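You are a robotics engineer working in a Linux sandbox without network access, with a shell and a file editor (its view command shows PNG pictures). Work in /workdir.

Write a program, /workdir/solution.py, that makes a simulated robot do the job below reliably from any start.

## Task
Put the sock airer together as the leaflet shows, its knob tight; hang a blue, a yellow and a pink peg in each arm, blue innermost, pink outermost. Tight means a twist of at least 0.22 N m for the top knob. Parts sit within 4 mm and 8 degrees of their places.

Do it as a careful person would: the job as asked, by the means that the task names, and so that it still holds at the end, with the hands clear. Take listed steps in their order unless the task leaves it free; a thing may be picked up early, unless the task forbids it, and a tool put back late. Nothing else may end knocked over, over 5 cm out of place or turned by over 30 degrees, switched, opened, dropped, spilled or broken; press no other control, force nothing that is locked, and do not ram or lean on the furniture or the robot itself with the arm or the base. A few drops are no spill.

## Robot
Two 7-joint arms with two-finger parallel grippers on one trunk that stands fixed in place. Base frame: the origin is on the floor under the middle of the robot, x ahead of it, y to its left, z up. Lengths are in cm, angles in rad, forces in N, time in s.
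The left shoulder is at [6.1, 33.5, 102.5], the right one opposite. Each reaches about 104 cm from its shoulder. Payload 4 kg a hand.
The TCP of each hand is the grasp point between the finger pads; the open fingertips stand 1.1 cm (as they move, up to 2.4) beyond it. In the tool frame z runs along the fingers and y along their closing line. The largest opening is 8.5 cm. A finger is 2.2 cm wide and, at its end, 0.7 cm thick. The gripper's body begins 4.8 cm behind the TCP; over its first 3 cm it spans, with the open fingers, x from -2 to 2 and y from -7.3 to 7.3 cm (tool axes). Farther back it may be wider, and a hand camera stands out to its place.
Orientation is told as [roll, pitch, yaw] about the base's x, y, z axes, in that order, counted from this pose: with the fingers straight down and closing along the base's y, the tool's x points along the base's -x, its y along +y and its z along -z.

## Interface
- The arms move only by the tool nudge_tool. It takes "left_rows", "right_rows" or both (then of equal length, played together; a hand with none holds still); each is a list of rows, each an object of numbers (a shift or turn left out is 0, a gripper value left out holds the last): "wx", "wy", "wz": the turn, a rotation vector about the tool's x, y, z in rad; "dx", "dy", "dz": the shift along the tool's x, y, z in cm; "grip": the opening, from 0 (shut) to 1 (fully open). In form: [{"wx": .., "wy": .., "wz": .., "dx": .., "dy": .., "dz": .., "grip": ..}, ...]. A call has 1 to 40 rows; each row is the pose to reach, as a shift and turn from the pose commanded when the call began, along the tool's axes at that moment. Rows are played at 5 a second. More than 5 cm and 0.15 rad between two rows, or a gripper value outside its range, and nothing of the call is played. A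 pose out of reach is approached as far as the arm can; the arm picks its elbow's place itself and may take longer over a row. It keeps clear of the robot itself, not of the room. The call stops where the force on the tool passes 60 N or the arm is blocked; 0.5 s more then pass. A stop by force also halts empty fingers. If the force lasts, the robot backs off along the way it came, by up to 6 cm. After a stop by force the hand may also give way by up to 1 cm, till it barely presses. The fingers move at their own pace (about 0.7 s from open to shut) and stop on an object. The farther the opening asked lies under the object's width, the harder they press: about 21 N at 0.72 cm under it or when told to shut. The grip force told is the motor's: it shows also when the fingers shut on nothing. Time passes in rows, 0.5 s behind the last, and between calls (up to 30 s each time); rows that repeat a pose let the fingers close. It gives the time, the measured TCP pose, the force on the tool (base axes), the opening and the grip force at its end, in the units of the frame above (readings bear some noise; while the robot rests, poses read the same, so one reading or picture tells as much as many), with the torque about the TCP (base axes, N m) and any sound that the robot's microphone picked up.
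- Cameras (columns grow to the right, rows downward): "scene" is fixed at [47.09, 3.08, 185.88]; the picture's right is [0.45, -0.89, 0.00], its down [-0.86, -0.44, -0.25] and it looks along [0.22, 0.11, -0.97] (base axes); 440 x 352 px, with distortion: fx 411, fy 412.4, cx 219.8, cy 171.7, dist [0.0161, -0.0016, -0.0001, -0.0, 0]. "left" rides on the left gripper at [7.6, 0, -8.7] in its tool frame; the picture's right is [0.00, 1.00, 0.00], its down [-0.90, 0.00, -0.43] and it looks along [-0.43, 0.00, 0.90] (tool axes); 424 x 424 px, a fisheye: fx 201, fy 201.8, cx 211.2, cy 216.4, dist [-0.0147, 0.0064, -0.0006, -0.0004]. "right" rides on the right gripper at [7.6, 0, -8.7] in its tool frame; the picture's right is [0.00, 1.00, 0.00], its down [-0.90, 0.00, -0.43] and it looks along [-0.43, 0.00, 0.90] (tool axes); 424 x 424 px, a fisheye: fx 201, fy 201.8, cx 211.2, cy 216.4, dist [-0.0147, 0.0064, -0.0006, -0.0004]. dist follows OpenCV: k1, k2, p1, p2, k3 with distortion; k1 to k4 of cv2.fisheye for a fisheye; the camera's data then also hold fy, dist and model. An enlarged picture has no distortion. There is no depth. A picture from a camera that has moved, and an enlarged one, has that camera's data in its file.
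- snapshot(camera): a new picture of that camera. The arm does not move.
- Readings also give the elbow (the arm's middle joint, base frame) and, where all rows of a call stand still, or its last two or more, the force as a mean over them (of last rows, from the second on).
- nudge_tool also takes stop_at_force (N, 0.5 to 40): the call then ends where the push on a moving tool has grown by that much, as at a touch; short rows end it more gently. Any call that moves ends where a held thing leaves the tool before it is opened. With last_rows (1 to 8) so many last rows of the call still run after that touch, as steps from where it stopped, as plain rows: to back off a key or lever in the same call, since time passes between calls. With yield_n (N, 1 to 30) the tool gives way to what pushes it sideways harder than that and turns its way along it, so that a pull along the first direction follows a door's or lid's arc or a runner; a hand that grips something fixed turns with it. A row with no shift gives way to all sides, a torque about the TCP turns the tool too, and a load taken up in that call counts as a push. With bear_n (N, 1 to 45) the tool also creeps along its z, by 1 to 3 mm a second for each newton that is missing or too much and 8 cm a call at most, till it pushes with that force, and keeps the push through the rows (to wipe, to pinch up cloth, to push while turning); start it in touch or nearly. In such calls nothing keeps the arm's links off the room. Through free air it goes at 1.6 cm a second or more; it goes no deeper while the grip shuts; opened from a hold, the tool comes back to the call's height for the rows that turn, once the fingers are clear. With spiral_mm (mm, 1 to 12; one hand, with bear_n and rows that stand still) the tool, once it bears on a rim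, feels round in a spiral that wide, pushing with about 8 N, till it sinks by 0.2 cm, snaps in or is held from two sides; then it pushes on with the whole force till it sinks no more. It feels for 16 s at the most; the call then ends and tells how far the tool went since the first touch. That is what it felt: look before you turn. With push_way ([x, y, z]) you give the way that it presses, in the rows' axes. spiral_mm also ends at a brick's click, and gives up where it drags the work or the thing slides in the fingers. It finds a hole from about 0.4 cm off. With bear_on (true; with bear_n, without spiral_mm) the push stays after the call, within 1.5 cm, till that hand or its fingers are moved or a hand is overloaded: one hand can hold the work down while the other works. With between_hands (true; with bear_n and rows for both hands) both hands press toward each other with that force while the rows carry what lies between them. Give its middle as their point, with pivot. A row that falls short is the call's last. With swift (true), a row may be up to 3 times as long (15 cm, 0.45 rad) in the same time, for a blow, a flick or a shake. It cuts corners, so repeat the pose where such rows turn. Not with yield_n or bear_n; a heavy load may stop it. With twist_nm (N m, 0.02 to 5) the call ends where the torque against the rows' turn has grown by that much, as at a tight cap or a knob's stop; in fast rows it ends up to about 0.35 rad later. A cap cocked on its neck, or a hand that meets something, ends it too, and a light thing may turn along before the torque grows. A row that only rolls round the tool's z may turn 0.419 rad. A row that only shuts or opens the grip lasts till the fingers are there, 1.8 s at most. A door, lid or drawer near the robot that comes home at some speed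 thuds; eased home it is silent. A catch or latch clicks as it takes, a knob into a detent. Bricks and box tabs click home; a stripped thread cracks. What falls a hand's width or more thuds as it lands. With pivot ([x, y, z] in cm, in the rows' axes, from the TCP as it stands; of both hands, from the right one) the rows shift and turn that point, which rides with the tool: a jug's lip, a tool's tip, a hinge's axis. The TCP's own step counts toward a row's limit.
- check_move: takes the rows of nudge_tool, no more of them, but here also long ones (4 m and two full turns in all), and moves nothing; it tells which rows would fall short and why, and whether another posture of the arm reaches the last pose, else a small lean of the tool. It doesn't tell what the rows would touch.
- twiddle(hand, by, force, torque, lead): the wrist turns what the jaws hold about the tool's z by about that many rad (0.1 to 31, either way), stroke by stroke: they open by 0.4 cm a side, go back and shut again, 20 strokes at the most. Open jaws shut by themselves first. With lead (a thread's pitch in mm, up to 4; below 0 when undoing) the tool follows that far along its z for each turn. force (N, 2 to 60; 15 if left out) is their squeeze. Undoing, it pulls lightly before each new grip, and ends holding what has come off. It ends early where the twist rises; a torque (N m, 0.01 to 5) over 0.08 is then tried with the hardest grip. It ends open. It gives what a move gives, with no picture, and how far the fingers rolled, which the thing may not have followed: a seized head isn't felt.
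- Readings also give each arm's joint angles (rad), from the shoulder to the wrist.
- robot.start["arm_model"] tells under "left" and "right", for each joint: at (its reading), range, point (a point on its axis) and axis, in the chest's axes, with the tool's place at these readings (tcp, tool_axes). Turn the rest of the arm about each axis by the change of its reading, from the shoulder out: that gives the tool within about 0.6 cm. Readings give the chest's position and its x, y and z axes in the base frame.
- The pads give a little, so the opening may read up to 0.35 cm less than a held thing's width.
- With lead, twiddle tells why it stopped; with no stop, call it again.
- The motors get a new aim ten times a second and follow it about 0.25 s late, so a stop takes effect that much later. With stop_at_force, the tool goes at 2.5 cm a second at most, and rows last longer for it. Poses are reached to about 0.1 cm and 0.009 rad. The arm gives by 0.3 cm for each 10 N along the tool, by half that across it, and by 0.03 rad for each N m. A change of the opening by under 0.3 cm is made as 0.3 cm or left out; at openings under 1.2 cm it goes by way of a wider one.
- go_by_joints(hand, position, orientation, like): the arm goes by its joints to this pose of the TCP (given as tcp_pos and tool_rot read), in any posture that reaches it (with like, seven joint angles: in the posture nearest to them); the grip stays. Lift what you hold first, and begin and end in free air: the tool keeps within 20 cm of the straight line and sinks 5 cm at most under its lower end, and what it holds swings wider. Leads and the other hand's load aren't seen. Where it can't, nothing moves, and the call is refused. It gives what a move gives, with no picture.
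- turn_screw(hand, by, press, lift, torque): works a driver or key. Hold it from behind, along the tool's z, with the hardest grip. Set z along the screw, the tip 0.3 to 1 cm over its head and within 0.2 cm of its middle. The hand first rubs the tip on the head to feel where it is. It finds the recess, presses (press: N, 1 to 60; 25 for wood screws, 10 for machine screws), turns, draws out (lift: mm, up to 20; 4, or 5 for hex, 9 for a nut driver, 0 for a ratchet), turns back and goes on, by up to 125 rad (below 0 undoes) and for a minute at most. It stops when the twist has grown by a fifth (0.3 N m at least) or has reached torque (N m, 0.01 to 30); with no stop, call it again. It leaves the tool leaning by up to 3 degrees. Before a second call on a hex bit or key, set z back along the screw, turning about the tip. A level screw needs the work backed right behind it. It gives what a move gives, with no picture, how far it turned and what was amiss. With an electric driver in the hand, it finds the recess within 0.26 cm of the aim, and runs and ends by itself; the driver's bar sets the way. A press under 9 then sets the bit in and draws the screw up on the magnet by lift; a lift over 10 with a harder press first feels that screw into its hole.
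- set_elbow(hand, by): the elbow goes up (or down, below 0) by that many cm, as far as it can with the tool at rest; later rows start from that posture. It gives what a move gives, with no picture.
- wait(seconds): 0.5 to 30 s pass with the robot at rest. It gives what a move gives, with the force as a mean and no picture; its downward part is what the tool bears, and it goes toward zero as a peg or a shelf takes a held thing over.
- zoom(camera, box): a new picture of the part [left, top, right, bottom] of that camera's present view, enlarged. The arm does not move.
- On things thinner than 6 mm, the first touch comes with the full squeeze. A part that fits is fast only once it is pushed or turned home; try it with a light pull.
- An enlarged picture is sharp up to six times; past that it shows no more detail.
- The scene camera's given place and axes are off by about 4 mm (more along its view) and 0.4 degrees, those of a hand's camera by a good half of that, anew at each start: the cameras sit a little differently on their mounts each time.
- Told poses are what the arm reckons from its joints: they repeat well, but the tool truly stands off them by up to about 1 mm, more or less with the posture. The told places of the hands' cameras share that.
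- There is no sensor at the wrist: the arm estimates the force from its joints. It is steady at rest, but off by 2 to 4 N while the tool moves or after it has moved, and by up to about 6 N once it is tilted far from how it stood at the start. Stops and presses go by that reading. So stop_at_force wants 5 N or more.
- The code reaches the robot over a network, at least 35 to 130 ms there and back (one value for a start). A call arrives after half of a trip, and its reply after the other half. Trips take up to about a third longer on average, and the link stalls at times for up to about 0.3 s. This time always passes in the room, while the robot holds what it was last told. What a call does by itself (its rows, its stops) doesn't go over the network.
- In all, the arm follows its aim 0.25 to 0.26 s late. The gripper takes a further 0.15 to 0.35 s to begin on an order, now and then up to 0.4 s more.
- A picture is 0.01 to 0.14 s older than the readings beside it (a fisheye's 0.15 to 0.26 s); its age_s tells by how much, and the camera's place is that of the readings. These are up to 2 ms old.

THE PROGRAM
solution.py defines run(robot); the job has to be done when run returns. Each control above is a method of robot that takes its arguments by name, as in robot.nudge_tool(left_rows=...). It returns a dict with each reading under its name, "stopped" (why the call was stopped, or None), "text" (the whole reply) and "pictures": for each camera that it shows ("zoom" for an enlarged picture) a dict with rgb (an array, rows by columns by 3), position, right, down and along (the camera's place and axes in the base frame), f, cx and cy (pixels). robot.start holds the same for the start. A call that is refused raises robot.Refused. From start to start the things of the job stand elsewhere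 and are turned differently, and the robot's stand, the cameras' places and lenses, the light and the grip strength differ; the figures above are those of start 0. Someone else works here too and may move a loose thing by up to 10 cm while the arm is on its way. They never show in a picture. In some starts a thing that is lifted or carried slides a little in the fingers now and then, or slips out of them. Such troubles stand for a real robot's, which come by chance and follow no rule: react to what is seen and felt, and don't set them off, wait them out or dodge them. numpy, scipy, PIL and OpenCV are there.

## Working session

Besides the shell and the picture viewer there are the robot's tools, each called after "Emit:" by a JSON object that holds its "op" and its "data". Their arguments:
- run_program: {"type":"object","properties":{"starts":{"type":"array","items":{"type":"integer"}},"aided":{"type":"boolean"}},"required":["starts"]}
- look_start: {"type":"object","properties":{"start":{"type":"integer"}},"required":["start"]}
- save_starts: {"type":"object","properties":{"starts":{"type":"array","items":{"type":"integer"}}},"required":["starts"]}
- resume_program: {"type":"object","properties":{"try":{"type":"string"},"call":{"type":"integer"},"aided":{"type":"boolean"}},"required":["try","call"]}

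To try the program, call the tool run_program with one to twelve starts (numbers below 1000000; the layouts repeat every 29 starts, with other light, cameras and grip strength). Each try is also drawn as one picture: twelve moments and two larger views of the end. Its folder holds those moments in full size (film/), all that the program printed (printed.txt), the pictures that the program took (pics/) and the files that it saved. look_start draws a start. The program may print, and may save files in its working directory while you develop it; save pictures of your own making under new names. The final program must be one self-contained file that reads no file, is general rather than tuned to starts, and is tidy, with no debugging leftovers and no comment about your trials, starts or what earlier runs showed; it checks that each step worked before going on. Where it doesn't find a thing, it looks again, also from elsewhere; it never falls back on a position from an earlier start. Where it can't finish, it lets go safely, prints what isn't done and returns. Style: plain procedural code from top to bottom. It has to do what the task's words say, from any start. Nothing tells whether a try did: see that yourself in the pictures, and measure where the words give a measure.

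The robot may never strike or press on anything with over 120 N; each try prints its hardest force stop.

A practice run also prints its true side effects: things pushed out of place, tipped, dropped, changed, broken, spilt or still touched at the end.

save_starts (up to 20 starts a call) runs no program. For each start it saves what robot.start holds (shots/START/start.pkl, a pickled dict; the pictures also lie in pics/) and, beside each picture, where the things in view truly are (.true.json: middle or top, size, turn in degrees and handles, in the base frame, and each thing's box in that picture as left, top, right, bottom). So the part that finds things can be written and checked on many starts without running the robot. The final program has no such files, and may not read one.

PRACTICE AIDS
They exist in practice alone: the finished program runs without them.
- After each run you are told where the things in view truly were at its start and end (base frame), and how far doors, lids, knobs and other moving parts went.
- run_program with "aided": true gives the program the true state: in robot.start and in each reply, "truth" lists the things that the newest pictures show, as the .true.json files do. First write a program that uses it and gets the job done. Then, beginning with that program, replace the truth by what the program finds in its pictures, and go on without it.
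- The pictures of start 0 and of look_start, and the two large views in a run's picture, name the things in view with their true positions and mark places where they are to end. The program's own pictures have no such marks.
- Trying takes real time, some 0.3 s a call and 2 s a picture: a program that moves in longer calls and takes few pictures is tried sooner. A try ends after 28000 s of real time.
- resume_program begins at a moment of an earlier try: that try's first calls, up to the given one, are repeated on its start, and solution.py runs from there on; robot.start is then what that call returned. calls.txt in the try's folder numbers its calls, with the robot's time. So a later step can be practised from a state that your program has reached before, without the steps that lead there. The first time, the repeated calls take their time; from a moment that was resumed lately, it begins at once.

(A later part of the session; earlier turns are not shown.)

```bash
cd /workdir && cat src/00_head* src/12_parts* && ls runs dev
```

```text
"""Builds the sock airer: post, hub, four arms, knob, then the blue, yellow and pink pegs.

Parts are found by colour in the scene camera and measured by fitting their edges in the
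hand cameras. Lengths are in cm; a pose is a 4 x 4 matrix in the base frame.
"""
import collections
import itertools

import cv2
import numpy as np
from scipy.spatial.transform import Rotation

HANDS = ("left", "right")
OTHER = {"left": "right", "right": "left"}
X, Y, Z = np.eye(3)
DOWN = np.diag([-1.0, 1.0, -1.0])
DEG = np.pi / 180
NO_BOXES = np.zeros((0, 15))

SIDE = {"left": 1, "right": -1}
SHOULDER = {hand: np.array([6.1, 33.5 * SIDE[hand], 102.5]) for hand in HANDS}
UPPER_ARM, FOREARM, WRIST_TO_TOOL = 42.1, 31.4, 30.95
STRETCH = 71.3
GIVE = 0.08  # how far the arm yields to each newton
FULL_OPENING = 8.5
TABLE = 72.0
BOARD = TABLE + 0.9

# What is known of the robot and of the things on the table.
state = {}
Match = collections.namedtuple("Match", "evidence share pose")


class Setback(Exception):
    """A step did not work; the caller looks again and tries anew."""


# ---------------------------------------------------------------- geometry

def unit(v):
    v = np.asarray(v, float)
    return v / (np.linalg.norm(v, axis=-1, keepdims=True) + 1e-12)


def length(v):
    return np.linalg.norm(v, axis=-1)


def turn(vector):
    return cv2.Rodrigues(np.asarray(vector, float))[0]


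def turn_vector(rotation):
    return Rotation.from_matrix(rotation).as_rotvec()


def turn_onto(a, b):
    """The shortest turn, as a vector, that takes direction a to direction b."""
    axis = np.cross(a, b)
    return unit(axis) * np.arctan2(length(axis), a @ b)


def pose(position=(0, 0, 0), rotation=np.eye(3)):
    result = np.eye(4)
    result[:3, :3] = rotation
    result[:3, 3] = position
    return result


def spin(angle):
    return pose(rotation=turn(Z * angle))


def inverse(poses):
    return np.linalg.inv(poses)


def shifted(poses, offset):
    result = np.array(poses)
    result[..., :3, 3] += offset
    return result


def apply(frame, points):
    return np.asarray(points, float) @ frame[:3, :3].T + frame[:3, 3]


def turned_about(frame, vector, where):
    """A pose, turned about a frame's origin by a vector in that frame's axes."""
    return frame @ pose(rotation=turn(vector)) @ inverse(frame) @ where


def blend(a, b, share):
    rotation = a[:3, :3] @ turn(share * turn_vector(a[:3, :3].T @ b[:3, :3]))
    return pose(a[:3, 3] + share * (b[:3, 3] - a[:3, 3]), rotation)


def apart(a, b):
    """Distance and angle between two poses."""
    cosine = (np.trace(a[:3, :3].T @ b[:3, :3]) - 1) / 2
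    return length(a[:3, 3] - b[:3, 3]), np.arccos(np.clip(cosine, -1, 1))


def boxes(*spans):
    """Boxes from (x0, x1, y0, y1, z0, z1); each is a row of middle, half sizes and axes."""
    spans = np.array(spans, float).reshape(-1, 3, 2)
    half = np.abs(spans[..., 1] - spans[..., 0]) / 2
    return np.c_[spans.mean(2), half, np.tile(np.eye(3).ravel(), (len(spans), 1))]


def placed(frames, solids):
    """The boxes moved into a frame, or into each of several."""
    frames = np.reshape(frames, (-1, 4, 4))
    turns = frames[:, :3, :3].transpose(0, 2, 1)
    middles = solids[:, :3] @ turns + frames[:, None, :3, 3]
    axes = solids[:, 6:].reshape(-1, 3) @ turns
    return np.c_[middles.reshape(-1, 3), np.tile(solids[:, 3:6], (len(frames), 1)), axes.reshape(-1, 9)]


def grown(solids, margin):
    return np.c_[solids[:, :3], solids[:, 3:6] + margin, solids[:, 6:]]


def corners(solids):
    signs = np.array(list(itertools.product((-1, 1), repeat=3)))
    return solids[:, None, :3] + (signs * solids[:, None, 3:6]) @ solids[:, 6:].reshape(-1, 3, 3)


def gaps(first, second, enough):
    """For each of the first boxes, its least gap to the second ones; below 0 where they overlap."""
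    if len(first) > 2000:
        return np.concatenate([gaps(some, second, enough) for some in np.array_split(first, len(first) // 1000)])
    offsets = first[None, :, :3] - second[:, None, :3]
    local = offsets @ second[:, 6:].reshape(-1, 3, 3).transpose(0, 2, 1)
    rough = length(np.maximum(np.abs(local) - second[:, None, 3:6], 0)) - length(first[:, 3:6])
    j, i = np.nonzero(rough < enough)
    a, b = first[i, 6:].reshape(-1, 3, 3), second[j, 6:].reshape(-1, 3, 3)
    axes = np.concatenate([a, b, unit(np.cross(a[:, :, None], b[:, None]).reshape(-1, 9, 3))], 1)
    spaces = np.abs(axes @ offsets[j, i, :, None])
    spaces -= np.abs(axes @ a.transpose(0, 2, 1)) @ first[i, 3:6, None]
    spaces -= np.abs(axes @ b.transpose(0, 2, 1)) @ second[j, 3:6, None]
    result = np.full(len(first), float(enough))
    np.minimum.at(result, i, np.where(length(axes) > 0.5, spaces[..., 0], -np.inf).max(1))
    return result


def clearance(first, second, enough=4.0):
    return gaps(first, second, enough).min(initial=enough)


def hidden(points, eye, solids):
    """Which of the points have a box between them and the eye."""
    if not len(solids) or not len(points):
        return np.zeros(len(points), bool)
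    axes = solids[:, 6:].reshape(-1, 3, 3).transpose(0, 2, 1)
    start = (points[None] - solids[:, None, :3]) @ axes
    way = (eye - points)[None] @ axes + 1e-9
    reach = solids[:, None, 3:6] / np.abs(way)
    enter = (-start / way - reach).max(2)
    leave = (-start / way + reach).min(2)
    return ((enter < leave) & (leave > 0) & (enter < 1)).any(0)


def shape(edges, solids, inset=0.05):
    """A part's edges, the boxes that it fills, and slightly smaller ones that block the view."""
    edges = np.concatenate(edges)
    middle = (edges[:, :3].min(0) + edges[:, :3].max(0)) / 2
    return {"edges": edges, "solids": solids, "core": grown(solids, -inset), "middle": middle,
            "radius": length(edges[:, :3] - middle).max()}


def foot_shape():
    disc = loft([circle(7.0, 0.5, 60), circle(7.0, 1.3, 60)], 0.5, ribs=False)
    edges = [disc, block(1.59, 1.59, 2.2, 5.2, skip=(0,)), rim(rectangle(0.83, 0.83, 5.2), Z)]
    plates = [placed(spin(angle), boxes((-7, 7, -2.9, 2.9, 0, 1.8))) for angle in np.arange(4) * np.pi / 4]
    result = shape(edges, np.concatenate([boxes((-1.6, 1.6, -1.6, 1.6, 0, 5.2))] + plates))
    return {**result, "core": result["core"][:1]}


def post_shape():
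    body = loft([rectangle(0.62, 0.62, 0), rectangle(0.8, 0.8, 0.3), rectangle(0.8, 0.8, 13.5)])
    spigot = loft([rectangle(0.5, 0.5, 13.5), rectangle(0.5, 0.5, 15.3), rectangle(0.39, 0.39, 15.7)], skip=(0,))
    stud = loft([rectangle(0.001, 0.001, 15.8), rectangle(0.001, 0.001, 17.7)], 0.38, skip=(0, 1))
    crown = loft([circle(0.38, 17, 12), circle(0.38, 17.8, 12), circle(0.3, 17.9, 12)], ribs=False, skip=(0,))
    solids = boxes((-0.8, 0.8, -0.8, 0.8, 0.2, 13.5), (-0.5, 0.5, -0.5, 0.5, 13, 15.3),
                   (-0.32, 0.32, -0.32, 0.32, 15, 17.9))
    return shape([body, rim(rectangle(0.5, 0.5, 13.5), Z), spigot, stud, crown], solids)


def hub_shape():
    holes = [(0.51, 0, 0), (0.53, 1.9, 0), (0.53, -1.9, 0), (0.53, 0, 1.9), (0.53, 0, -1.9)]
    rims = [rim(rectangle(half, half, 1.1 * side, x, y), side * Z) for half, x, y in holes for side in (1, -1)]
    return shape([block(2.8, 2.8, -1.1, 1.1)] + rims, boxes((-2.8, 2.8, -2.8, 2.8, -1.1, 1.1)))


def arm_shape():
    rims = [rim(rectangle(0.75, 0.5, 0.4 * side, x), side * Z) for x in SLOTS.values() for side in (1, -1)]
    rings = [rectangle(half, half, z, TENON) for half, z in ((0.4, -2.4), (0.51, -2.15), (0.51, -0.4))]
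    solids = boxes((-6.8, 6.8, -1.1, 1.1, -0.4, 0.4), (TENON - 0.5, TENON + 0.5, -0.5, 0.5, -2.3, 0))
    return shape([block(6.8, 1.1, -0.4, 0.4, 0.08), loft(rings, skip=(2,))] + rims, solids)


def knob_shape():
    base = loft([circle(2.0, z, 48, 0.09) for z in (0, 1)], ribs=False, skip=(1,))
    top = loft([circle(1.9, z, 48, 0.09) for z in (0, 1.5)], 0.1, ribs=False, skip=(0,))
    flanks = loft([circle(1.85, z, 48, 0.09) for z in (0, 1.45)], 0.15, skip=(0, 1))
    plates = [placed(spin(angle), boxes((-1.05, 1.05, -1.9, 1.9, 0, 1.6))) for angle in np.arange(3) * np.pi / 3]
    return shape([base, top, flanks, rim(circle(0.5, 0, 12), -Z)], np.concatenate(plates + [boxes((-1, 1, -1, 1, 0, 2.2))]), 0.2)


def peg_shape():
    shank = loft([rectangle(0.54, 0.45, -6), rectangle(0.7, 0.45, -5.05), rectangle(0.7, 0.45, -1.4)], skip=(1, 2))
    solids = boxes((-1, 1, -0.7, 0.7, -1.4, 0), (-0.65, 0.65, -0.45, 0.45, -6, 0))
    return shape([block(1, 0.7, -1.4, 0, 0.22), shank], solids, 0.12)


def blocks_shape(*spans):
    edges = [block((x1 - x0) / 2, (y1 - y0) / 2, z0, z1, 0, (x0 + x1) / 2, (y0 + y1) / 2)
             for x0, x1, y0, y1, z0, z1 in spans]
    return shape(edges, boxes(*spans))


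def fingers_shape():
    """The outline of the open gripper as its camera sees it."""
    lines = np.array([[(-1.1, 4.285, -2.6), (-1.1, 4.285, 0.5)], [(1.1, 4.95, -2.6), (1.1, 4.95, 0.5)],
                      [(1.03, 4.4, 0.85), (1.03, 5.01, 0.85)], [(-0.6, 4.285, 1.1), (0.6, 4.285, 1.1)],
                      [(0.886, 0.8, -4.8), (0.886, 1.5, -4.8)], [(-1.7, 4.73, -2.55), (-1.7, 3.33, -4.1)]])
    return shape([edge(a, b, X, -X, 0) for a, b in np.r_[lines, lines * (1, -1, 1)]], NO_BOXES)


def joined(pieces):
    """One shape from pairs of a shape and its pose."""
    edges = [np.c_[apply(where, model["edges"][:, :3]),
                   (model["edges"][:, 3:12].reshape(-1, 3, 3) @ where[:3, :3].T).reshape(-1, 9),
                   model["edges"][:, 12]] for model, where in pieces]
    return shape(edges, np.concatenate([placed(where, model["core"]) for model, where in pieces]), 0)


SLOTS = {"blue": -1.8, "yellow": 1.7, "pink": 5.2}
TENON = -6.1
SHAPES = {"foot": foot_shape(), "post": post_shape(), "hub": hub_shape(), "arm": arm_shape(),
          "knob": knob_shape(), "peg": peg_shape(), "fingers": fingers_shape(),
          "stand": blocks_shape((-1.8, 1.8, -1.8, 1.8, 0, 1.7)),
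          "board": blocks_shape((-13, 13, -3.7, 29.2, -0.9, 0), (-12.25, 12.25, -1.5, 1.5, 0, 1.95),
                                (-6.85, -5.95, 5.25, 15.15, 0, 2.4), (0.25, 1.15, 5.25, 15.15, 0, 2.4))}
SHAPES["hub on post"] = joined([(SHAPES["hub"], np.eye(4)), (SHAPES["post"], pose(-14.6 * Z))])
HOLDERS = {"peg": [pose((4.2 * k - 10.5, 0, 6)) for k in range(6)], "post": [pose((5, 22.7, 0))]}


def fingertip(opening):
    """How far the fingertips stand beyond the tool's point."""
    return 1.1 + 0.93 * (np.sqrt(5.71 ** 2 - (opening / 2 - 0.49) ** 2) - 4.30)


def hand_solids(opening, closed=None):
    """The gripper as boxes in the tool's frame; with closed, all that it sweeps as it comes and shuts that far."""
    closed, back = (opening, 0) if closed is None else (closed, 6)
    inner, outer, tip = closed / 2, opening / 2, fingertip(closed)
    finger = boxes((-0.8, 0.8, inner, outer + 0.7, tip - 1, tip),
                   (-1.1, 1.1, inner, outer + 0.7, tip - 3.8, tip - 0.3),
                   (-0.75, 0.75, inner, outer + 1.35, tip - 4.8, tip - 0.75),
                   (-1.9, 1.9, inner, outer + 3.05, tip - 7.5, tip - 4.3))
    body = boxes((-2, 2, -6.6, 6.6, -9.5 - back, -4.8), (-3.8, 3.8, -4.3, 4.3, -15, -6.5),
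                 (-4.7, 4.7, -4.7, 4.7, -35, -15), (-5.7, -3, -2, 2, -11 - back, -6.3),
                 (6.7, 10.1, -1.4, 1.4, -12 - back, -8.3), (3, 8.5, -4.6, 4.6, -19 - back, -12))
    return np.concatenate([finger, placed(spin(np.pi), finger), body])


def finger_screens(opening):
    """What the gripper hides from its own camera."""
    inner, tip = opening / 2, fingertip(opening)
    finger = boxes((-1.15, 1.15, inner + 0.1, inner + 0.8, tip - 4, tip + 0.05),
                   (-0.8, 0.8, inner + 0.1, inner + 1.4, tip - 4.8, tip - 0.6),
                   (-1.9, 1.9, inner + 0.1, inner + 3.05, tip - 7.5, tip - 4.6))
    return np.concatenate([finger, placed(spin(np.pi), finger), boxes((-2, 2, -6.6, 6.6, -9.5, -5.35))])


dev:
build.py
c1.py
c2.py
cal.py
cal2.py
col.py
dimlib.py
dims.py
dims2.py
dims3.py
e1.py
ed.py
g1.py
hooks.py
j.py
j2.py
kin_test.py
lg
lib.py
meas.py
mont.py
pl.py
st.py
sv.py
t1.py
t2.py
t3.py
t4.py
t5.py
t6.py
t7.py
t8.py
t9.py
tab.py
v.py
x1.py
x2.py
x3.py
x4.py
x5.py
x6.py
x7.py
x8.py
x9.py
x_base.py
zshow.py

runs:
003_start0
004_start0
005_start0
006_start1
007_start1
008_start1
009_start1
010_start1
011_start1
012_start1
013_start1
014_start1
015_start1
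016_start0
016_start19
016_start3
016_start8
017_start11
017_start13
017_start15
017_start16
017_start17
017_start19
017_start23
017_start27
017_start28
017_start3
017_start6
017_start8
019_start0
019_start1
019_start2
019_start4
019_start5
019_start7
020_start0
020_start1
020_start13
020_start15
020_start2
020_start23
020_start3
020_start4
020_start5
020_start8
021_start23
021_start3
021_start31
021_start35
021_start4
021_start40
021_start42
021_start44
021_start46
021_start48
021_start56
021_start57
022_start57
023_start57
024_start35
024_start4
024_start44
025_start4
025_start44
025_start67
025_start68
025_start70
025_start72
025_start76
025_start78
025_start79
025_start80
025_start82
025_start86
```

```bash
cd /workdir && cat src/20_fit* src/30_robot*
```

```text
# ---------------------------------------------------------------- measuring in pictures

def project(view, points):
    local = (points - view["pose"][:3, 3]) @ view["pose"][:3, :3]
    return local[..., :2] / np.maximum(local[..., 2:], 0.1) * view["f"] + view["centre"]


def sample(image, pixels):
    pixels = pixels.astype(np.float32)
    return cv2.remap(image, pixels[..., 0], pixels[..., 1], cv2.INTER_LINEAR, borderMode=cv2.BORDER_REPLICATE)


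def in_picture(view, pixels, margin=2):
    return ((pixels > margin) & (pixels < np.array(view["rgb"].shape[1::-1]) - 1 - margin)).all(-1)


def visible_edges(model, where, view):
    """Edge samples that the view shows: points, pixels, outward normals, outline flags, lengths in pixels."""
    eye = apply(inverse(where), view["pose"][:3, 3])
    points, along, face_a, face_b, rounding = np.split(model["edges"], [3, 6, 9, 12], 1)
    sight = unit(eye - points)
    facing = np.sort(np.c_[(face_a * sight).sum(1), (face_b * sight).sum(1)], 1)
    outline = facing[:, 0] < 0
    outward = unit(np.cross(along, sight))
    outward *= np.where((outward * (face_a + face_b)).sum(1, keepdims=True) < 0, -1, 1)
    points = points + rounding * np.where(outline[:, None], outward, unit(face_a + face_b))
    keep = (facing[:, 1] > 0) & (outline | (rounding[:, 0] < 0.11) & (facing[:, 0] > 0.12))
    keep &= length(np.cross(unit(along), sight)) > 0.1
    pixels = project(view, apply(where, points))
    keep &= in_picture(view, pixels)
    keep[keep] = ~hidden(points[keep], eye, model["core"])
    keep[keep] = ~hidden(apply(where, points[keep]), view["pose"][:3, 3], view["blockers"])
    points, pixels = points[keep], pixels[keep]
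    tangent = project(view, apply(where, points + along[keep])) - pixels
    normals = unit(np.c_[-tangent[:, 1], tangent[:, 0]])
    beyond = project(view, apply(where, points + 0.01 * outward[keep])) - pixels
    normals *= np.sign((normals * beyond).sum(1, keepdims=True))
    return points, pixels, normals, outline[keep], length(tangent)


def nearest_edges(image, pixels, normals, reach):
    """For each pixel, how far along its normal the likeliest image edge lies, and its strength."""
    step = 0.5 if reach < 5 else 1.0
    offsets = np.arange(-reach - 2, reach + 2.1, step)
    line = pixels[:, None] + offsets[:, None] * normals[:, None]
    aside = np.c_[-normals[:, 1], normals[:, 0]][:, None]
    profile = sum(sample(image, line + k * aside) for k in (-2, 0, 2)) / 3
    slope = length(profile[:, 2:] - profile[:, :-2]) / (2 * step)
    left, peak, right = slope[:, :-2], slope[:, 1:-1], slope[:, 2:]
    strength = peak ** 2 / (peak ** 2 + 12) * ((peak >= left) & (peak > right))
    liking = strength * np.sqrt(peak) * np.exp(-(1.5 * offsets[2:-2] / reach) ** 2)
    best = np.arange(len(pixels)), liking.argmax(1)
    between = (right - left)[best] / (2 * np.maximum((2 * peak - left - right)[best], 1e-3))
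    return offsets[2:-2][best[1]] + step * np.clip(between, -1, 1), strength[best]


def nudged(where, change):
    return where @ pose(change[:3], turn(change[3:]))


def pixel_scale(view, point):
    return view["f"] / max((point - view["pose"][:3, 3]) @ view["pose"][:3, 2], 1)


def fit(model, where, view, expected, slack, about, reaches):
    """Moves the model onto the edges in the view.

    slack tells how far it may be from the expected pose: three shifts and three turns in the frame about.
    """
    firmness = np.diag(1 / np.square(slack))
    for reach in reaches:
        points, pixels, normals = visible_edges(model, where, view)[:3]
        if len(points) < 8:
            break
        points = apply(where, points)
        slopes = [project(view, points + 0.001 * axis) - pixels for axis in about[:3, :3].T]
        by_shift = np.stack([(slope * normals).sum(1) for slope in slopes], 1) * 1000
        rows = np.c_[by_shift, np.cross(apply(inverse(about), points), by_shift)]
        offsets, strengths = nearest_edges(view["rgb"], pixels, normals, reach)
        back = inverse(about) @ expected @ inverse(where) @ about
        pull = firmness @ np.r_[back[:3, 3], turn_vector(back[:3, :3])]
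        change = np.zeros(6)
        for scale in (0.8, 0.4, 0.25, 0.25):
            weights = strengths / (1 + ((offsets - rows @ change) / (scale * reach)) ** 2) ** 2 * 0.5 / reach
            change = np.linalg.solve((rows.T * weights) @ rows + firmness, (rows.T * weights) @ offsets + pull)
        where = nudged(about, change) @ inverse(about) @ where
    return where


GREY = [(0, 0.7, 0, 0.18), (0, -0.5, 0, 0.15), (1, -0.35, 0, 0.1), (-1, 0.35, 0, 0.1)]
# Each colour is a set of bounds on log(green / red), log(blue / red) and log(green).
COLOURS = {"mint": [(1, 0, 0, -0.06), (1, -0.6, 0, -0.09)], "blue": [(0, 0.5, 0, -0.14)],
           "pink": [(-1, 0, 0, -0.14), (-1.35, 1, 0, -0.06)], "brown": [(0, -0.7, 0, -0.36)],
           "yellow": [(1.15, -0.5, 0, -0.19), (0, -0.5, 0, -0.25)], "any": [(0, 0, 0, 1)],
           "white": GREY + [(0, 0, 0.3, -1.27)], "dark": GREY + [(0, 0, -0.3, 1.48)]}


def chroma(rgb):
    red, green, blue = np.moveaxis(np.log(rgb + 4), -1, 0)
    return np.stack([green - red, blue - red, green], -1)


def tinted(view, colour, leeway=0.0):
    """The view's picture with a fourth layer that tells, from 0 to 1, where it has that colour."""
    bounds = np.array(COLOURS[colour], np.float32)
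    if "chroma" not in view:
        view["chroma"] = chroma(view["rgb"])
    margin = np.min([view["chroma"] @ bound[:3] + bound[3] for bound in bounds], 0)
    return np.dstack([view["rgb"], np.clip((margin + leeway) / 0.08 + 0.5, 0, 1)])


def rated(model, where, view, layers):
    """A pose with the share of the model's edges that the view confirms, and their net length."""
    _, pixels, normals, outline, lengths = visible_edges(model, where, view)
    if len(pixels) < 8:
        return Match(-np.inf, 0.0, where)
    offsets, strengths = nearest_edges(view["rgb"], pixels, normals, 2.5)
    inside, outside = sample(layers, np.array([pixels - 3 * normals, pixels + 3 * normals]))[..., 3]
    found = strengths * np.exp(-(offsets / 1.5) ** 2)
    found *= 0.2 + 0.8 * np.where(outline, inside, np.maximum(inside, outside))
    # Edges that fall on one another in the picture count once.
    pixels = pixels + offsets[:, None] * normals
    between = pixels[:, None] - pixels
    across = (between * normals).sum(2)
    along = np.abs((between * normals[:, ::-1] * (-1, 1)).sum(2))
    overlap = np.exp(-(across / 3) ** 2) * np.maximum(1 - along / lengths, 0) * (normals @ normals.T) ** 4
    weights = lengths / overlap.sum(1) / pixel_scale(view, apply(where, model["middle"]))
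    evidence = weights @ (found - np.where(outline, 0.4, 0.25))
    weights *= np.where(outline, 1, 0.5)
    return Match(evidence, weights @ found / (weights.sum() + 1.5), where)


def slid(model, guess, view, layers, span):
    """The guess, shifted across the view to where colour and contrast suit it best, and a score."""
    _, pixels, normals, outline, _ = visible_edges(model, guess, view)
    if outline.sum() < 8:
        return guess, 0.0
    scale = pixel_scale(view, apply(guess, model["middle"]))
    grain = np.clip(span / 7, 0.1, 0.35)
    steps = np.arange(-round(span / grain), round(span / grain) + 1) * grain
    shifts = np.stack(np.meshgrid(steps, steps), -1).reshape(-1, 1, 2)
    pixels, normals = (values[outline][::outline.sum() // 70 + 1] for values in (pixels, normals))
    inside, outside = (sample(layers, pixels + scale * (shifts + side * grain * normals)) for side in (-1, 1))
    contrast = np.square(inside - outside)[..., :3].sum(-1)
    scores = (inside[..., 3] * (1 - 0.5 * outside[..., 3]) * contrast / (contrast + 400)).mean(1)
    return shifted(guess, view["pose"][:3, :2] @ shifts[scores.argmax(), 0]), scores.max()


def locate(model, guesses, view, layers, span, slack, about=None):
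    """The match near one of the guesses that the view bears out best."""
    def frame(where):
        return pose(apply(where, model["middle"])) if about is None else about

    def settled(start, guess):
        reach = np.clip(0.45 * pixel_scale(view, apply(start, model["middle"])), 6, 12)
        where = fit(model, start, view, guess, slack, frame(start), (reach, 0.7 * reach, 4, 2.5, 2))
        return rated(model, where, view, layers), guess

    rough = sorted(((*slid(model, guess, view, layers, span), guess) for guess in guesses), key=lambda r: -r[1])
    results = [settled(start, guess) for start, _, guess in rough[:16]] + [settled(guesses[0], guesses[0])]
    chance = np.random.default_rng(0)
    scatter = np.minimum(slack, (0.15, 0.15, 0.3, 0.15, 0.15, 0.05))
    for kept, rounds in ((4, 3), (1, 6)):
        results = sorted(results, key=lambda result: -result[0].evidence)[:kept]
        for k in list(range(len(results))) * rounds:
            match, guess = results[k]
            jolt = nudged(frame(match.pose), chance.normal(size=6) * scatter) @ inverse(frame(match.pose))
            results[k] = max(results[k], settled(jolt @ match.pose, guess), key=lambda result: result[0].evidence)
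    return results[0][0]


# ---------------------------------------------------------------- the robot

def call(name, **arguments):
    try:
        reply = getattr(state["robot"], name)(**arguments)
    except state["robot"].Refused as refusal:
        raise Setback(f"the robot refused: {refusal}") from refusal
    if "left_tcp_pos" in reply:
        state["reading"] = reply
    return reply


def reading(hand, name):
    return np.array(state["reading"][f"{hand}_{name}"], float)


def tool(hand):
    rotation = Rotation.from_euler("xyz", reading(hand, "tool_rot")).as_matrix()
    return pose(reading(hand, "tcp_pos"), rotation @ DOWN)


def posture(hand, poses):
    """With the elbow up: the span from shoulder to wrist, the wrist's bend, its downward part, and its roll."""
    wrist = wrist_of(hand, poses)
    span = length(wrist)
    across = unit(np.cross(wrist, Z))
    cosine = np.clip((span ** 2 + FOREARM ** 2 - UPPER_ARM ** 2) / (2 * span * FOREARM), -1, 1)[..., None]
    forearm = cosine * unit(wrist) - np.sqrt(1 - cosine ** 2) * np.cross(across, unit(wrist))
    local = np.stack([np.cross(across, forearm), across, forearm], -2) @ poses[..., :3, :3]
    twist = np.arctan2(local[..., 1, 0] - local[..., 0, 1], local[..., 0, 0] + local[..., 1, 1])
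    swivel = np.arctan2(-local[..., 1, 2], np.abs(local[..., 0, 2]) + 0.2)
    roll = (twist - swivel + np.pi) % (2 * np.pi) - np.pi
    return span, np.arccos(np.clip(local[..., 2, 2], -1, 1)), -local[..., 0, 2], roll


def strain(hand, poses):
    """How awkward tool poses are for the arm; infinite where they are out of its reach."""
    span, bend, downward, roll = posture(hand, poses)
    cost = (np.maximum(span - 64, 0) / 7) ** 2 + (roll / 2.5) ** 4 + (np.maximum(bend - 1.6, 0) / 0.35) ** 2
    cost = cost + 1.5 * np.clip((0.4 - downward) / 0.4, 0, 1) * np.clip((1.2 - bend) / 0.8, 0, 1)
    # An upper arm that stands upright may flip over backward.
    cost = cost + (np.maximum(FOREARM + 7 - length(wrist_of(hand, poses) - UPPER_ARM * Z), 0) / 4) ** 2
    return np.where((span < STRETCH) & (span > 31) & (bend < 1.95) & (np.abs(roll) < 2.85), cost, np.inf)


def wrist_of(hand, poses):
    return poses[..., :3, 3] - WRIST_TO_TOOL * poses[..., :3, 2] - SHOULDER[hand]


def drawn_in(hand, goal):
    """The pose, shifted toward the shoulder as far as the arm's length asks."""
    wrist = wrist_of(hand, goal)
    excess = length(wrist[:2]) - np.sqrt(STRETCH ** 2 - 1 - wrist[2] ** 2)
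    return shifted(goal, -max(excess, 0) * unit(wrist * (1, 1, 0)))


def sweep(hand, start, goal, long_way=False):
    """Closely spaced poses that take the wrist round the shoulder; the tool may roll the long way."""
    wrists = [wrist_of(hand, end) for end in (start, goal)]
    headings = [np.arctan2(wrist[1], wrist[0]) for wrist in wrists]
    first, last = (turn(-Z * heading) @ end[:3, :3] for heading, end in zip(headings, (start, goal)))
    swing = turn_onto(first[:, 2], last[:, 2])
    roll = turn_vector((turn(swing) @ first).T @ last)[2]
    if long_way:
        roll -= np.copysign(2 * np.pi, roll)
    turning = np.hypot(length(swing), roll) + abs(headings[1] - headings[0])
    path = []
    for share in np.linspace(0, 1, int(max(apart(start, goal)[0], turning / 0.033)) + 2):
        heading, radius, height = np.array([headings, [length(wrist[:2]) for wrist in wrists],
                                            [start[2, 3], goal[2, 3]]]) @ (1 - share, share)
        rotation = turn(Z * heading) @ turn(share * swing) @ first @ turn(share * roll * Z)
        position = SHOULDER[hand] + turn(Z * heading) @ X * radius + WRIST_TO_TOOL * rotation[:, 2]
        path.append(drawn_in(hand, pose([*position[:2], height], rotation)))
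    return [start] + path[1:-1] + [goal]


def thinned(path):
    """As few of the poses as the limits on a row allow."""
    kept = [path[0]]
    for here, following in zip(path[1:], path[2:]):
        distance, angle = apart(kept[-1], following)
        if distance > 4.1 or angle > 0.135:
            kept.append(here)
    return kept[1:] + [path[-1]]


def steps(start, goal, step):
    distance, angle = apart(start, goal)
    count = int(max(distance / step, angle / 0.1)) + 1
    return [blend(start, goal, (k + 1) / count) for k in range(count)]


def rows_for(hand, path):
    moves = [inverse(state["aim"][hand]) @ goal for goal in path]
    values = [np.r_[turn_vector(move[:3, :3]), move[:3, 3]].tolist() for move in moves]
    return {f"{hand}_rows": [dict(zip(("wx", "wy", "wz", "dx", "dy", "dz"), row)) for row in values]}


def follow(hand, path, **options):
    """Plays the poses; tells whether the tool got to the last one. A lost load is a setback."""
    while path:
        part = list(itertools.takewhile(lambda goal: apart(state["aim"][hand], goal)[1] < 2.8, path[:40]))
        path = path[len(part):]
        stopped = call("nudge_tool", **rows_for(hand, part), **options)["stopped"]
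        distance, angle = apart(part[-1], tool(hand))
        leeway = 1 + GIVE * options.get("stop_at_force", 0)
        arrived = not stopped and distance < leeway and angle < 0.08 * leeway
        state["aim"][hand] = part[-1] if arrived else tool(hand)
        check_load(hand)
        if not arrived:
            return False
    return True


def check_load(hand):
    """Keeps track of a held part."""
    load = state["load"][hand]
    if load:
        load["part"]["pose"] = tool(hand) @ load["hold"]
    if load and reading(hand, "opening") < load["width"] - 0.6:
        state["load"][hand] = None
        lose(load["part"])
        raise Setback(f"the {load['part']['name']} left the {hand} hand")


def glide(hand, path):
    """Follows poses through free air and comes to rest."""
    if not follow(hand, path + path[-1:] * 3):
        raise Setback(f"the {hand} hand did not get where it was sent")
    distance, angle = apart(state["aim"][hand], tool(hand))
    share = 1.0 if distance > 0.13 or angle > 0.01 else 0.3
    state["aim"][hand] = blend(state["aim"][hand], tool(hand), share)


def slide(hand, goal, step=2.5):
    glide(hand, steps(state["aim"][hand], goal, step))


def press(hand, goal, force, step=0.4):
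    """Moves straight toward a pose until the push has grown by force, and then eases off."""
    if follow(hand, steps(state["aim"][hand], goal, step) + [goal], stop_at_force=force):
        if apart(goal, tool(hand))[0] > 0.25:
            follow(hand, [tool(hand)] * 2)


def grip(hand, opening):
    if abs(reading(hand, "opening") - opening) > 0.25:
        call("nudge_tool", **{f"{hand}_rows": [{"grip": float(np.clip(opening / FULL_OPENING, 0, 1))}]})


def told_pose(picture):
    axes = np.array([picture["right"], picture["down"], picture["along"]]).T
    return pose(picture["position"], Rotation.from_matrix(axes).as_matrix())


def camera_pose(camera):
    told = state["mount"][camera] if camera == "scene" else tool(camera) @ state["mount"][camera]
    return told @ state["correction"][camera]


def zoom_box(camera, rays):
    """The part of the camera's own picture that holds the rays, or None."""
    lens = state["lens"][camera]
    angles = np.arctan2(length(rays[:, :2]), rays[:, 2])
    radii = angles if lens.get("model") == "fisheye" else np.tan(np.minimum(angles, 1.3))
    pixels = lens["f"] * radii[:, None] * unit(rays[:, :2]) + (lens["cx"], lens["cy"])
    low = np.maximum(np.floor(pixels.min(0)) - 1, 0)
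    high = np.minimum(np.ceil(pixels.max(0)) + 2, lens["rgb"].shape[1::-1])
    return [int(v) for v in (*low, *high)] if (high - low).min() >= 12 else None


def enlargement(camera, to_rays, columns, rows):
    """Those columns and rows of a view, from one enlarged picture; not a number where it shows nothing."""
    size = columns[1] - columns[0], rows[1] - rows[0]
    box = zoom_box(camera, np.array([(u, v, 1) for u in np.linspace(*columns, 3)
                                     for v in np.linspace(*rows, 3)]) @ to_rays.T)
    if not box:
        return np.full((size[1], size[0], 3), np.nan)
    picture = call("zoom", camera=camera, box=box)["pictures"]["zoom"]
    lens = np.c_[picture["f"] * X, picture["f"] * Y, [picture["cx"], picture["cy"], 1]]
    warp = lens @ to_rays @ np.c_[X, Y, [columns[0], rows[0], 1]]
    return cv2.warpPerspective(picture["rgb"].astype(np.float32), warp, size, borderValue=(np.nan,) * 3,
                               flags=cv2.INTER_LINEAR | cv2.WARP_INVERSE_MAP)


def look(camera, centre, radius, scale=None):
    """A view round a point, from one enlargement.

    With a scale, in pixels to the cm, it is put together from several, and faces straight down where it can.
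    """
    size = 400 if scale is None else int(2 * radius * scale)
    eye = camera_pose(camera)
    sight = centre - eye[:3, 3]
    along = -Z if scale and unit(sight)[2] < -0.75 else unit(sight)
    tilt = pose(rotation=turn(turn_onto(Z, along @ eye[:3, :3])))
    f = size / (2 * radius) * (sight @ along)
    view = {"pose": eye @ tilt, "f": f, "centre": np.zeros(2), "camera": camera, "blockers": NO_BOXES}
    view["centre"] = size / 2 - project(view, centre)
    to_rays = tilt[:3, :3] @ inverse(np.c_[f * X, f * Y, [*view["centre"], 1]])
    canvas = np.full((size, size, 3), (150, 125, 95), np.float32)
    cuts = np.linspace(0, size, int(np.ceil(size / 400)) + 1).astype(int)
    tiles = list(itertools.product(zip(cuts, cuts[1:]), repeat=2)) if size > 400 else []
    for count, (columns, rows) in enumerate([((0, size), (0, size))] + tiles):
        fresh = enlargement(camera, to_rays, columns, rows)
        seen = np.isfinite(fresh[..., 0])
        if seen.any():
            patch = canvas[slice(*rows), slice(*columns)]
            exposure = np.median((patch[seen] + 1) / (fresh[seen] + 1), 0) if count else 1
            patch[seen] = fresh[seen] * exposure
    view["rgb"] = cv2.GaussianBlur(canvas, (0, 0), 0.7) * state["gains"][camera]
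    return view


def wake(robot):
    state.clear()
    state.update(robot=robot, reading=robot.start, lens={}, mount={}, correction={}, gains={})
    state.update(aim={hand: tool(hand) for hand in HANDS}, load=dict.fromkeys(HANDS))
    for camera in ("scene",) + HANDS:
        picture = robot.start["pictures"].get(camera) or call("snapshot", camera=camera)["pictures"][camera]
        base = np.eye(4) if camera == "scene" else tool(camera)
        state["lens"][camera] = picture
        state["mount"][camera] = inverse(base) @ told_pose(picture)
        state["correction"][camera] = np.eye(4)
        state["gains"][camera] = np.ones(3, np.float32)


def facing(position, heading, lean=0.0):
    """A tool pose with the camera on the side of heading, and the fingers leaning that way."""
    return pose(position, turn(Z * (heading + np.pi)) @ turn(Y * lean) @ DOWN)


def heading_of(hand, point):
    return np.arctan2(point[1] - SHOULDER[hand][1], point[0] - SHOULDER[hand][0])


def plain_joints(hand, goal):
    """Roughly the joint angles that reach a pose with the elbow up and the wrist unwound."""
    wrist, (span, bend, downward, roll) = wrist_of(hand, goal), posture(hand, goal)
    elbow = np.arccos(np.clip((span ** 2 - UPPER_ARM ** 2 - FOREARM ** 2) / (2 * UPPER_ARM * FOREARM), -1, 1))
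    lift = np.arccos(wrist[2] / span) - np.arcsin(FOREARM * np.sin(elbow) / span)
    return np.array([-SIDE[hand] * np.arctan2(wrist[1], wrist[0]), lift, 0, elbow,
                     0, np.copysign(bend, downward + 0.1), SIDE[hand] * roll])


def is_contorted(hand):
    off = np.abs(reading(hand, "joint angles") - plain_joints(hand, tool(hand)))
    return (off[::2] > (1.5, 1.5, 2.3, 2.3)).any()


def swing_over(hand, goal):
    """Goes to a pose by the joints, into the plain posture; tells whether the tool got there."""
    angles = Rotation.from_matrix(goal[:3, :3] @ DOWN).as_euler("xyz")
    try:
        call("go_by_joints", hand=hand, position=goal[:3, 3].tolist(), orientation=angles.tolist(),
             like=plain_joints(hand, goal).tolist())
    except Setback:
        return False
    call("wait", seconds=0.5)
    state["aim"][hand] = tool(hand)
    check_load(hand)
    distance, angle = apart(goal, tool(hand))
    return distance < 0.8 and angle < 0.05


def table_middle():
    eye = camera_pose("scene")
    return eye[:3, 3] + eye[:3, 2] * (TABLE - eye[2, 3]) / eye[2, 2]


def rest_pose(hand, outward=85 * DEG):
    heading = heading_of(hand, table_middle()) + SIDE[hand] * outward
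    return facing(SHOULDER[hand] + turn(Z * heading) @ (38, 0, 4), heading)


def viewpoint(hand, point):
    """A pose from which the hand's camera overlooks the table round a point."""
    return drawn_in(hand, facing([*point[:2], 98], heading_of(hand, point), 28 * DEG))
```

```bash
cd /workdir && cat src/40_survey*
```

```text
# ---------------------------------------------------------------- finding the things

# The ways in which each kind of thing can lie, as turns from upright.
RESTS = {"board": [0 * X], "foot": [0 * X], "post": [90 * DEG * X], "hub": [0 * X, 90 * DEG * X],
         "arm": [k * 45 * DEG * X for k in range(8)], "knob": [0 * X, 90 * DEG * X, 180 * DEG * X],
         "peg": [90 * DEG * X, 90 * DEG * Y, 180 * DEG * X]}
FLAT = (10, 10, 0.01, 0.001, 0.001, 0.5)
TUMBLED = (10, 10, 1.0, 0.3, 0.3, 0.5)
UNROLLED = (1, 1, 1, 0.002, 0.2, 0.2)
STANDING = (1, 1, 0.03, 0.01, 0.01, 0.05)
SEEN = 0.38
TABLE_TOP = boxes((-100, 200, -200, 200, TABLE - 50, TABLE))


def things(*statuses, kind=None):
    return [thing for thing in state["things"] if thing["status"] in statuses and kind in (None, thing["kind"])]


def add_thing(kind, colour, where=np.eye(4), status="missing"):
    name = f"{colour} peg" if kind == "peg" else kind
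    state["things"].append({"number": len(state["things"]), "name": name, "kind": kind, "colour": colour,
                            "pose": where, "status": status, "standing": kind in ("peg", "post"),
                            "host": None, "shunned": 0.0, "misses": 0})


def layers_for(thing, view):
    """The view tinted for a thing; the post, and whatever is held, take on the colours round them."""
    if thing["kind"] == "peg":
        return tinted(view, thing["colour"], 0.08 if thing["status"] == "held" else 0.02)
    if thing["kind"] == "post" or thing["status"] == "held":
        return tinted(view, "any")
    return tinted(view, thing["colour"], {"knob": 0.2, "arm": 0.08}.get(thing["kind"], 0.02))


def solids_of(group, key="solids"):
    return np.concatenate([NO_BOXES] + [placed(thing["pose"], SHAPES[thing["kind"]][key]) for thing in group])


def limbs(hand):
    """Boxes round one of the robot's arms and its gripper."""
    joints = [SHOULDER[hand], reading(hand, "elbow"), SHOULDER[hand] + wrist_of(hand, tool(hand))]
    links = [placed(pose(a, turn(turn_onto(Z, unit(b - a)))), boxes((-5, 5, -5, 5, -5, length(b - a) + 5)))
             for a, b in zip(joints, joints[1:])]
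    return np.concatenate(links + [placed(tool(hand), hand_solids(reading(hand, "opening")))])


def present_but(*subjects):
    return [thing for thing in things("loose", "fitted", "held") if thing not in subjects]


def screened(view, *subjects):
    """The view, knowing of all that may hide the subjects in it."""
    robot = [placed(tool(hand), finger_screens(reading(hand, "opening"))) if hand == view["camera"] else limbs(hand)
             for hand in HANDS]
    view["blockers"] = np.concatenate([TABLE_TOP, solids_of(present_but(*subjects), "core")] + robot)
    return view


def blank_view(eye, blockers):
    """A view without a picture, wide enough for anything, to tell what an eye would see."""
    return {"pose": eye, "f": 1.0, "centre": np.full(2, 50.0), "rgb": np.zeros((100, 100)), "blockers": blockers}


def in_sight(thing, view):
    """The share of a thing's edges that nothing hides in the view."""
    shown, total = (len(visible_edges(SHAPES[thing["kind"]], thing["pose"], one)[0])
                    for one in (screened(view, thing), blank_view(view["pose"], NO_BOXES)))
    return shown / max(total, 1)


def laid(kind, point, rotation):
    """The pose of a thing that lies turned that way with its middle over the point."""
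    where = pose(point - rotation @ SHAPES[kind]["middle"], rotation)
    ground = TABLE if kind in ("board", "foot") else BOARD
    return shifted(where, Z * (ground - corners(placed(where, SHAPES[kind]["solids"]))[..., 2].min()))


def levelled(kind, where):
    """The pose, turned about the thing's middle until it lies on a face; an arm is only rolled."""
    up = unit(where[2, :3] * (kind != "arm", 1, 1))
    face = np.sign(up) * (np.arange(3) == np.abs(up).argmax())
    middle = pose(SHAPES[kind]["middle"])
    return where @ middle @ pose(rotation=turn(turn_onto(face, up))) @ inverse(middle)


def turned_right(match, view, layers, lying):
    """Of the four ways in which an arm's bar fills one place, that which the view and its supports bear out."""
    halves = [np.r_[boxes((-6.8, 0, -1.1, 1.1, -0.4, 0.4)), SHAPES["arm"]["solids"][1:]],
              boxes((-1.2, 6.8, -1.1, 1.1, -0.4, 0.4))]
    doubt = 0.01 * apart(view["pose"], match.pose)[0]

    def merit(way):
        gaps = [abs(clearance(placed(way.pose, half), view["blockers"])) for half in halves if lying]
        return way.evidence - sum(max(gap - doubt, 0) / doubt for gap in gaps)

    flips = [pose(rotation=turn(np.pi * axis)) for axis in (0 * X, X, Y, Z)]
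    return max((rated(SHAPES["arm"], match.pose @ flip, view, layers) for flip in flips), key=merit)


def grounded(kind, match, view):
    """The match, shifted a little along the line of sight until the thing rests on what is under it."""
    sight = match.pose[:3, 3] - view["pose"][:3, 3]
    poses = [shifted(match.pose, share * sight) for share in np.linspace(0.016, -0.016, 25)]
    free = gaps(placed(poses, SHAPES[kind]["solids"]), view["blockers"], 1).reshape(25, -1).min(1) > 0.02
    return match if free[0] or not free.any() else match._replace(pose=poses[free.argmax()])


def locate_lying(kind, guesses, view, layers, span):
    """Like locate, for a thing that lies flat unless the view clearly tells otherwise."""
    model = SHAPES[kind]
    if kind in ("board", "foot"):
        return locate(model, guesses, view, layers, span, FLAT)
    free = locate(model, guesses, view, layers, span, TUMBLED)
    if kind == "arm":
        free = turned_right(free, view, layers, True)
        flat = grounded(kind, locate(model, [levelled(kind, free.pose)], view, layers, 0.2, UNROLLED, free.pose), view)
    else:
        level = levelled(kind, free.pose)
        sight = apply(level, model["middle"]) - view["pose"][:3, 3]
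        lowest = corners(placed(level, model["solids"]))[..., 2].min()
        guesses = [shifted(level, sight * (ground - lowest) / sight[2]) for ground in (BOARD, TABLE)]
        flat = locate(model, guesses, view, layers, 0.3, FLAT)
    sunk = corners(placed(free.pose, model["solids"]))[..., 2].min() < TABLE - 0.01 * apart(view["pose"], free.pose)[0]
    return flat if sunk or flat.evidence > 0.94 * free.evidence - 0.4 else grounded(kind, free, view)


def lying_near(kind, point, view, layers, span):
    """The best match for a thing that lies near a point in any way."""
    yaws = np.linspace(0, 2 * np.pi, int(7 * SHAPES[kind]["radius"]), endpoint=False)
    groups = [RESTS[kind]] if kind == "arm" else [[rest] for rest in RESTS[kind]]
    guesses = [[laid(kind, point, turn(Z * yaw) @ turn(rest)) for rest in rests for yaw in yaws] for rests in groups]
    return max((locate_lying(kind, some, view, layers, span) for some in guesses), key=lambda match: match.evidence)


def find_again(thing, view, thorough=False):
    """Measures a loose thing near its last place; tells whether it is there."""
    kind, layers, view = thing["kind"], layers_for(thing, view), screened(view, thing)
    middle = apply(thing["pose"], SHAPES[kind]["middle"])
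    if thing["standing"]:
        match = locate(SHAPES[kind], [thing["pose"]], view, layers, 1.5, STANDING)
    else:
        turns = {"arm": RESTS["arm"], "peg": [0 * Z, 90 * DEG * Z]}.get(kind, [0 * Z])
        match = locate_lying(kind, [thing["pose"] @ pose(rotation=turn(one)) for one in turns], view, layers, 1.5)
        if thorough and kind not in ("board", "foot") and (kind != "arm" or match.share < 0.6):
            other = lying_near(kind, middle, view, layers, 2.5)
            match = other if other.evidence > 1.1 * match.evidence + 0.5 else match
    moved = length(apply(match.pose, SHAPES[kind]["middle"]) - middle) > 0.7
    found = match.share > SEEN + 0.17 * moved
    if found:
        thing["pose"] = match.pose
    return found


def blot(view, layers, solids):
    """Takes the colour out of the view where the solids are."""
    mask = np.ones(layers.shape[:2], np.uint8)
    for outline in project(view, corners(solids)):
        cv2.fillConvexPoly(mask, cv2.convexHull(np.clip(outline, -9999, 9999).astype(np.int32)), 0)
    layers[..., 3] *= mask


def blobs(view, layers, kind):
    """Where on the table patches of colour lie that could be a thing of that kind."""
    eye = view["pose"]
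    area = {"board": 600, "foot": 170, "hub": 24, "arm": 18, "knob": 12, "peg": 5, "post": 20}[kind]
    mask = cv2.morphologyEx((layers[..., 3] > 0.5).astype(np.uint8), cv2.MORPH_OPEN, np.ones((5, 5), np.uint8))
    found = []
    for contour in cv2.findContours(mask, cv2.RETR_LIST, cv2.CHAIN_APPROX_SIMPLE)[0]:
        centre, sides, _ = cv2.minAreaRect(contour)
        ray = eye[:3, :3] @ np.r_[(centre - view["centre"]) / view["f"], 1]
        point = eye[:3, 3] + ray * (BOARD + 1 - eye[2, 3]) / min(ray[2], -0.05)
        scale = pixel_scale(view, point)
        if 0.3 < cv2.contourArea(contour) / scale ** 2 / area < 12 and (kind == "board" or on_table(point)):
            found.append((point, np.clip(abs(max(sides) / scale / 2 - SHAPES[kind]["radius"]) + 1.5, 2, 12)))
    return found


def on_table(point):
    places = [apply(inverse(board["pose"]), point) for board in things("loose", kind="board")]
    return any(abs(x) < 36 and -12 < y < 42 for x, y, _ in places)


def seek(group, view, leeway):
    """Looks all over the view for missing things that are alike."""
    kind, colour = group[0]["kind"], group[0]["colour"]
    layers = tinted(view, colour, leeway)
    blot(view, layers, grown(solids_of(t for t in things("loose", "fitted") if t["colour"] == colour), 0.35))
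    for thing in group:
        best = Match(0, SEEN, None)
        for point, span in blobs(view, layers, kind):
            best = max(best, lying_near(kind, point, screened(view), layers, span), key=lambda match: match.share)
            if best.share > 0.62:
                break
        if best.pose is None:
            return
        thing.update(pose=best.pose, status="loose", standing=False)
        blot(view, layers, grown(solids_of([thing]), 0.35))


def seek_standing(group, view):
    """Looks for pegs in the racks, or for the post in its stand."""
    kind, layers = group[0]["kind"], layers_for(group[0], view)
    places = [board["pose"] @ place for board in things("loose", kind="board") for place in HOLDERS[kind]]
    matches = [locate(SHAPES[kind], [place], screened(view), layers, 0.7, STANDING) for place in places
               if all(apart(place, thing["pose"])[0] > 2 for thing in things("loose", kind=kind))]
    for thing, match in zip(group, sorted(matches, key=lambda match: -match.share)):
        if match.share > SEEN:
            thing.update(pose=match.pose, status="loose")


def relocate(thing, where):
    """Notes a new pose of a thing; what is fitted on it goes along."""
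    for guest in things("fitted"):
        if guest["host"] is thing:
            relocate(guest, where @ inverse(thing["pose"]) @ guest["pose"])
    thing["pose"] = where


def lose(thing):
    """Notes that a thing is gone, with all that was fitted on it."""
    for guest in things("fitted"):
        if guest["host"] is thing:
            lose(guest)
    for seat in state["seats"]:
        if seat["part"] is thing:
            seat.update(part=None, done=False)
    thing.update(status="missing", host=None, pose=np.eye(4), standing=False, shunned=0.0, misses=0)


def find_airer(view):
    """Measures what is built so far as one body, wherever it may have been pushed."""
    built = things("fitted")
    foot = built[0]["pose"]
    model = joined([(SHAPES[thing["kind"]], inverse(foot) @ thing["pose"]) for thing in built])
    layers = np.maximum(tinted(view, "white"), tinted(view, "mint"))
    for span, yaws in ((1.5, [0]), (12, np.arange(-45, 45, 4) * DEG)):
        match = locate(model, [foot @ spin(yaw) for yaw in yaws], screened(view, *built), layers, span, FLAT)
        if match.share > SEEN:
            relocate(built[0], match.pose)
            return


def missing(name):
    return [thing for thing in things("missing") if thing["name"] == name]


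def survey(view, leeway=0.0):
    """Measures anew the things that the view shows well, and seeks the missing ones in it."""
    if things("fitted") and in_sight(things("fitted")[0], view) > 0.3:
        find_airer(view)
    for thing in things("loose"):
        shown = in_sight(thing, view)
        if shown > 0.4 and not find_again(thing, view, True) and shown > 0.6:
            thing["status"] = "missing"
    for name in dict.fromkeys(thing["name"] for thing in things("missing")):
        untouched = [thing for thing in missing(name) if thing["standing"]]
        if untouched:
            seek_standing(untouched, view)
        if missing(name):
            seek(missing(name), view, leeway)


def balance(view, share):
    """Sets the camera's colours so that the table's wood, the brighter half of the view's middle, has its true hue."""
    middle = slice(*(int(len(view["rgb"]) * (1 + side * share) / 2) for side in (-1, 1)))
    values = chroma(view["rgb"][middle, middle]).reshape(-1, 3)
    green, blue, _ = np.median(values[values[:, 2] >= np.median(values[:, 2])], 0) - (-0.16, -0.43, 0)
    gains = np.exp([green, 0, green - blue]).astype(np.float32)
    state["gains"][view["camera"]] *= gains
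    view["rgb"] *= gains


def align(view, model, where, span, slack):
    """Corrects the camera's place by how far a model whose pose is known seems to be off."""
    eye = camera_pose(view["camera"])
    match = locate(model, [where], view, tinted(view, "any"), span, slack, eye)
    if match.share > SEEN:
        state["correction"][view["camera"]] @= inverse(eye) @ where @ inverse(match.pose) @ eye
    return match.share > SEEN


def list_things():
    state["things"] = []
    for kind, colour, count in (("board", "brown", 2), ("foot", "white", 1), ("post", "white", 1),
                                ("hub", "white", 1), *(("peg", colour, 4) for colour in SLOTS),
                                ("arm", "mint", 4), ("knob", "dark", 1)):
        for _ in range(count):
            add_thing(kind, colour)
```

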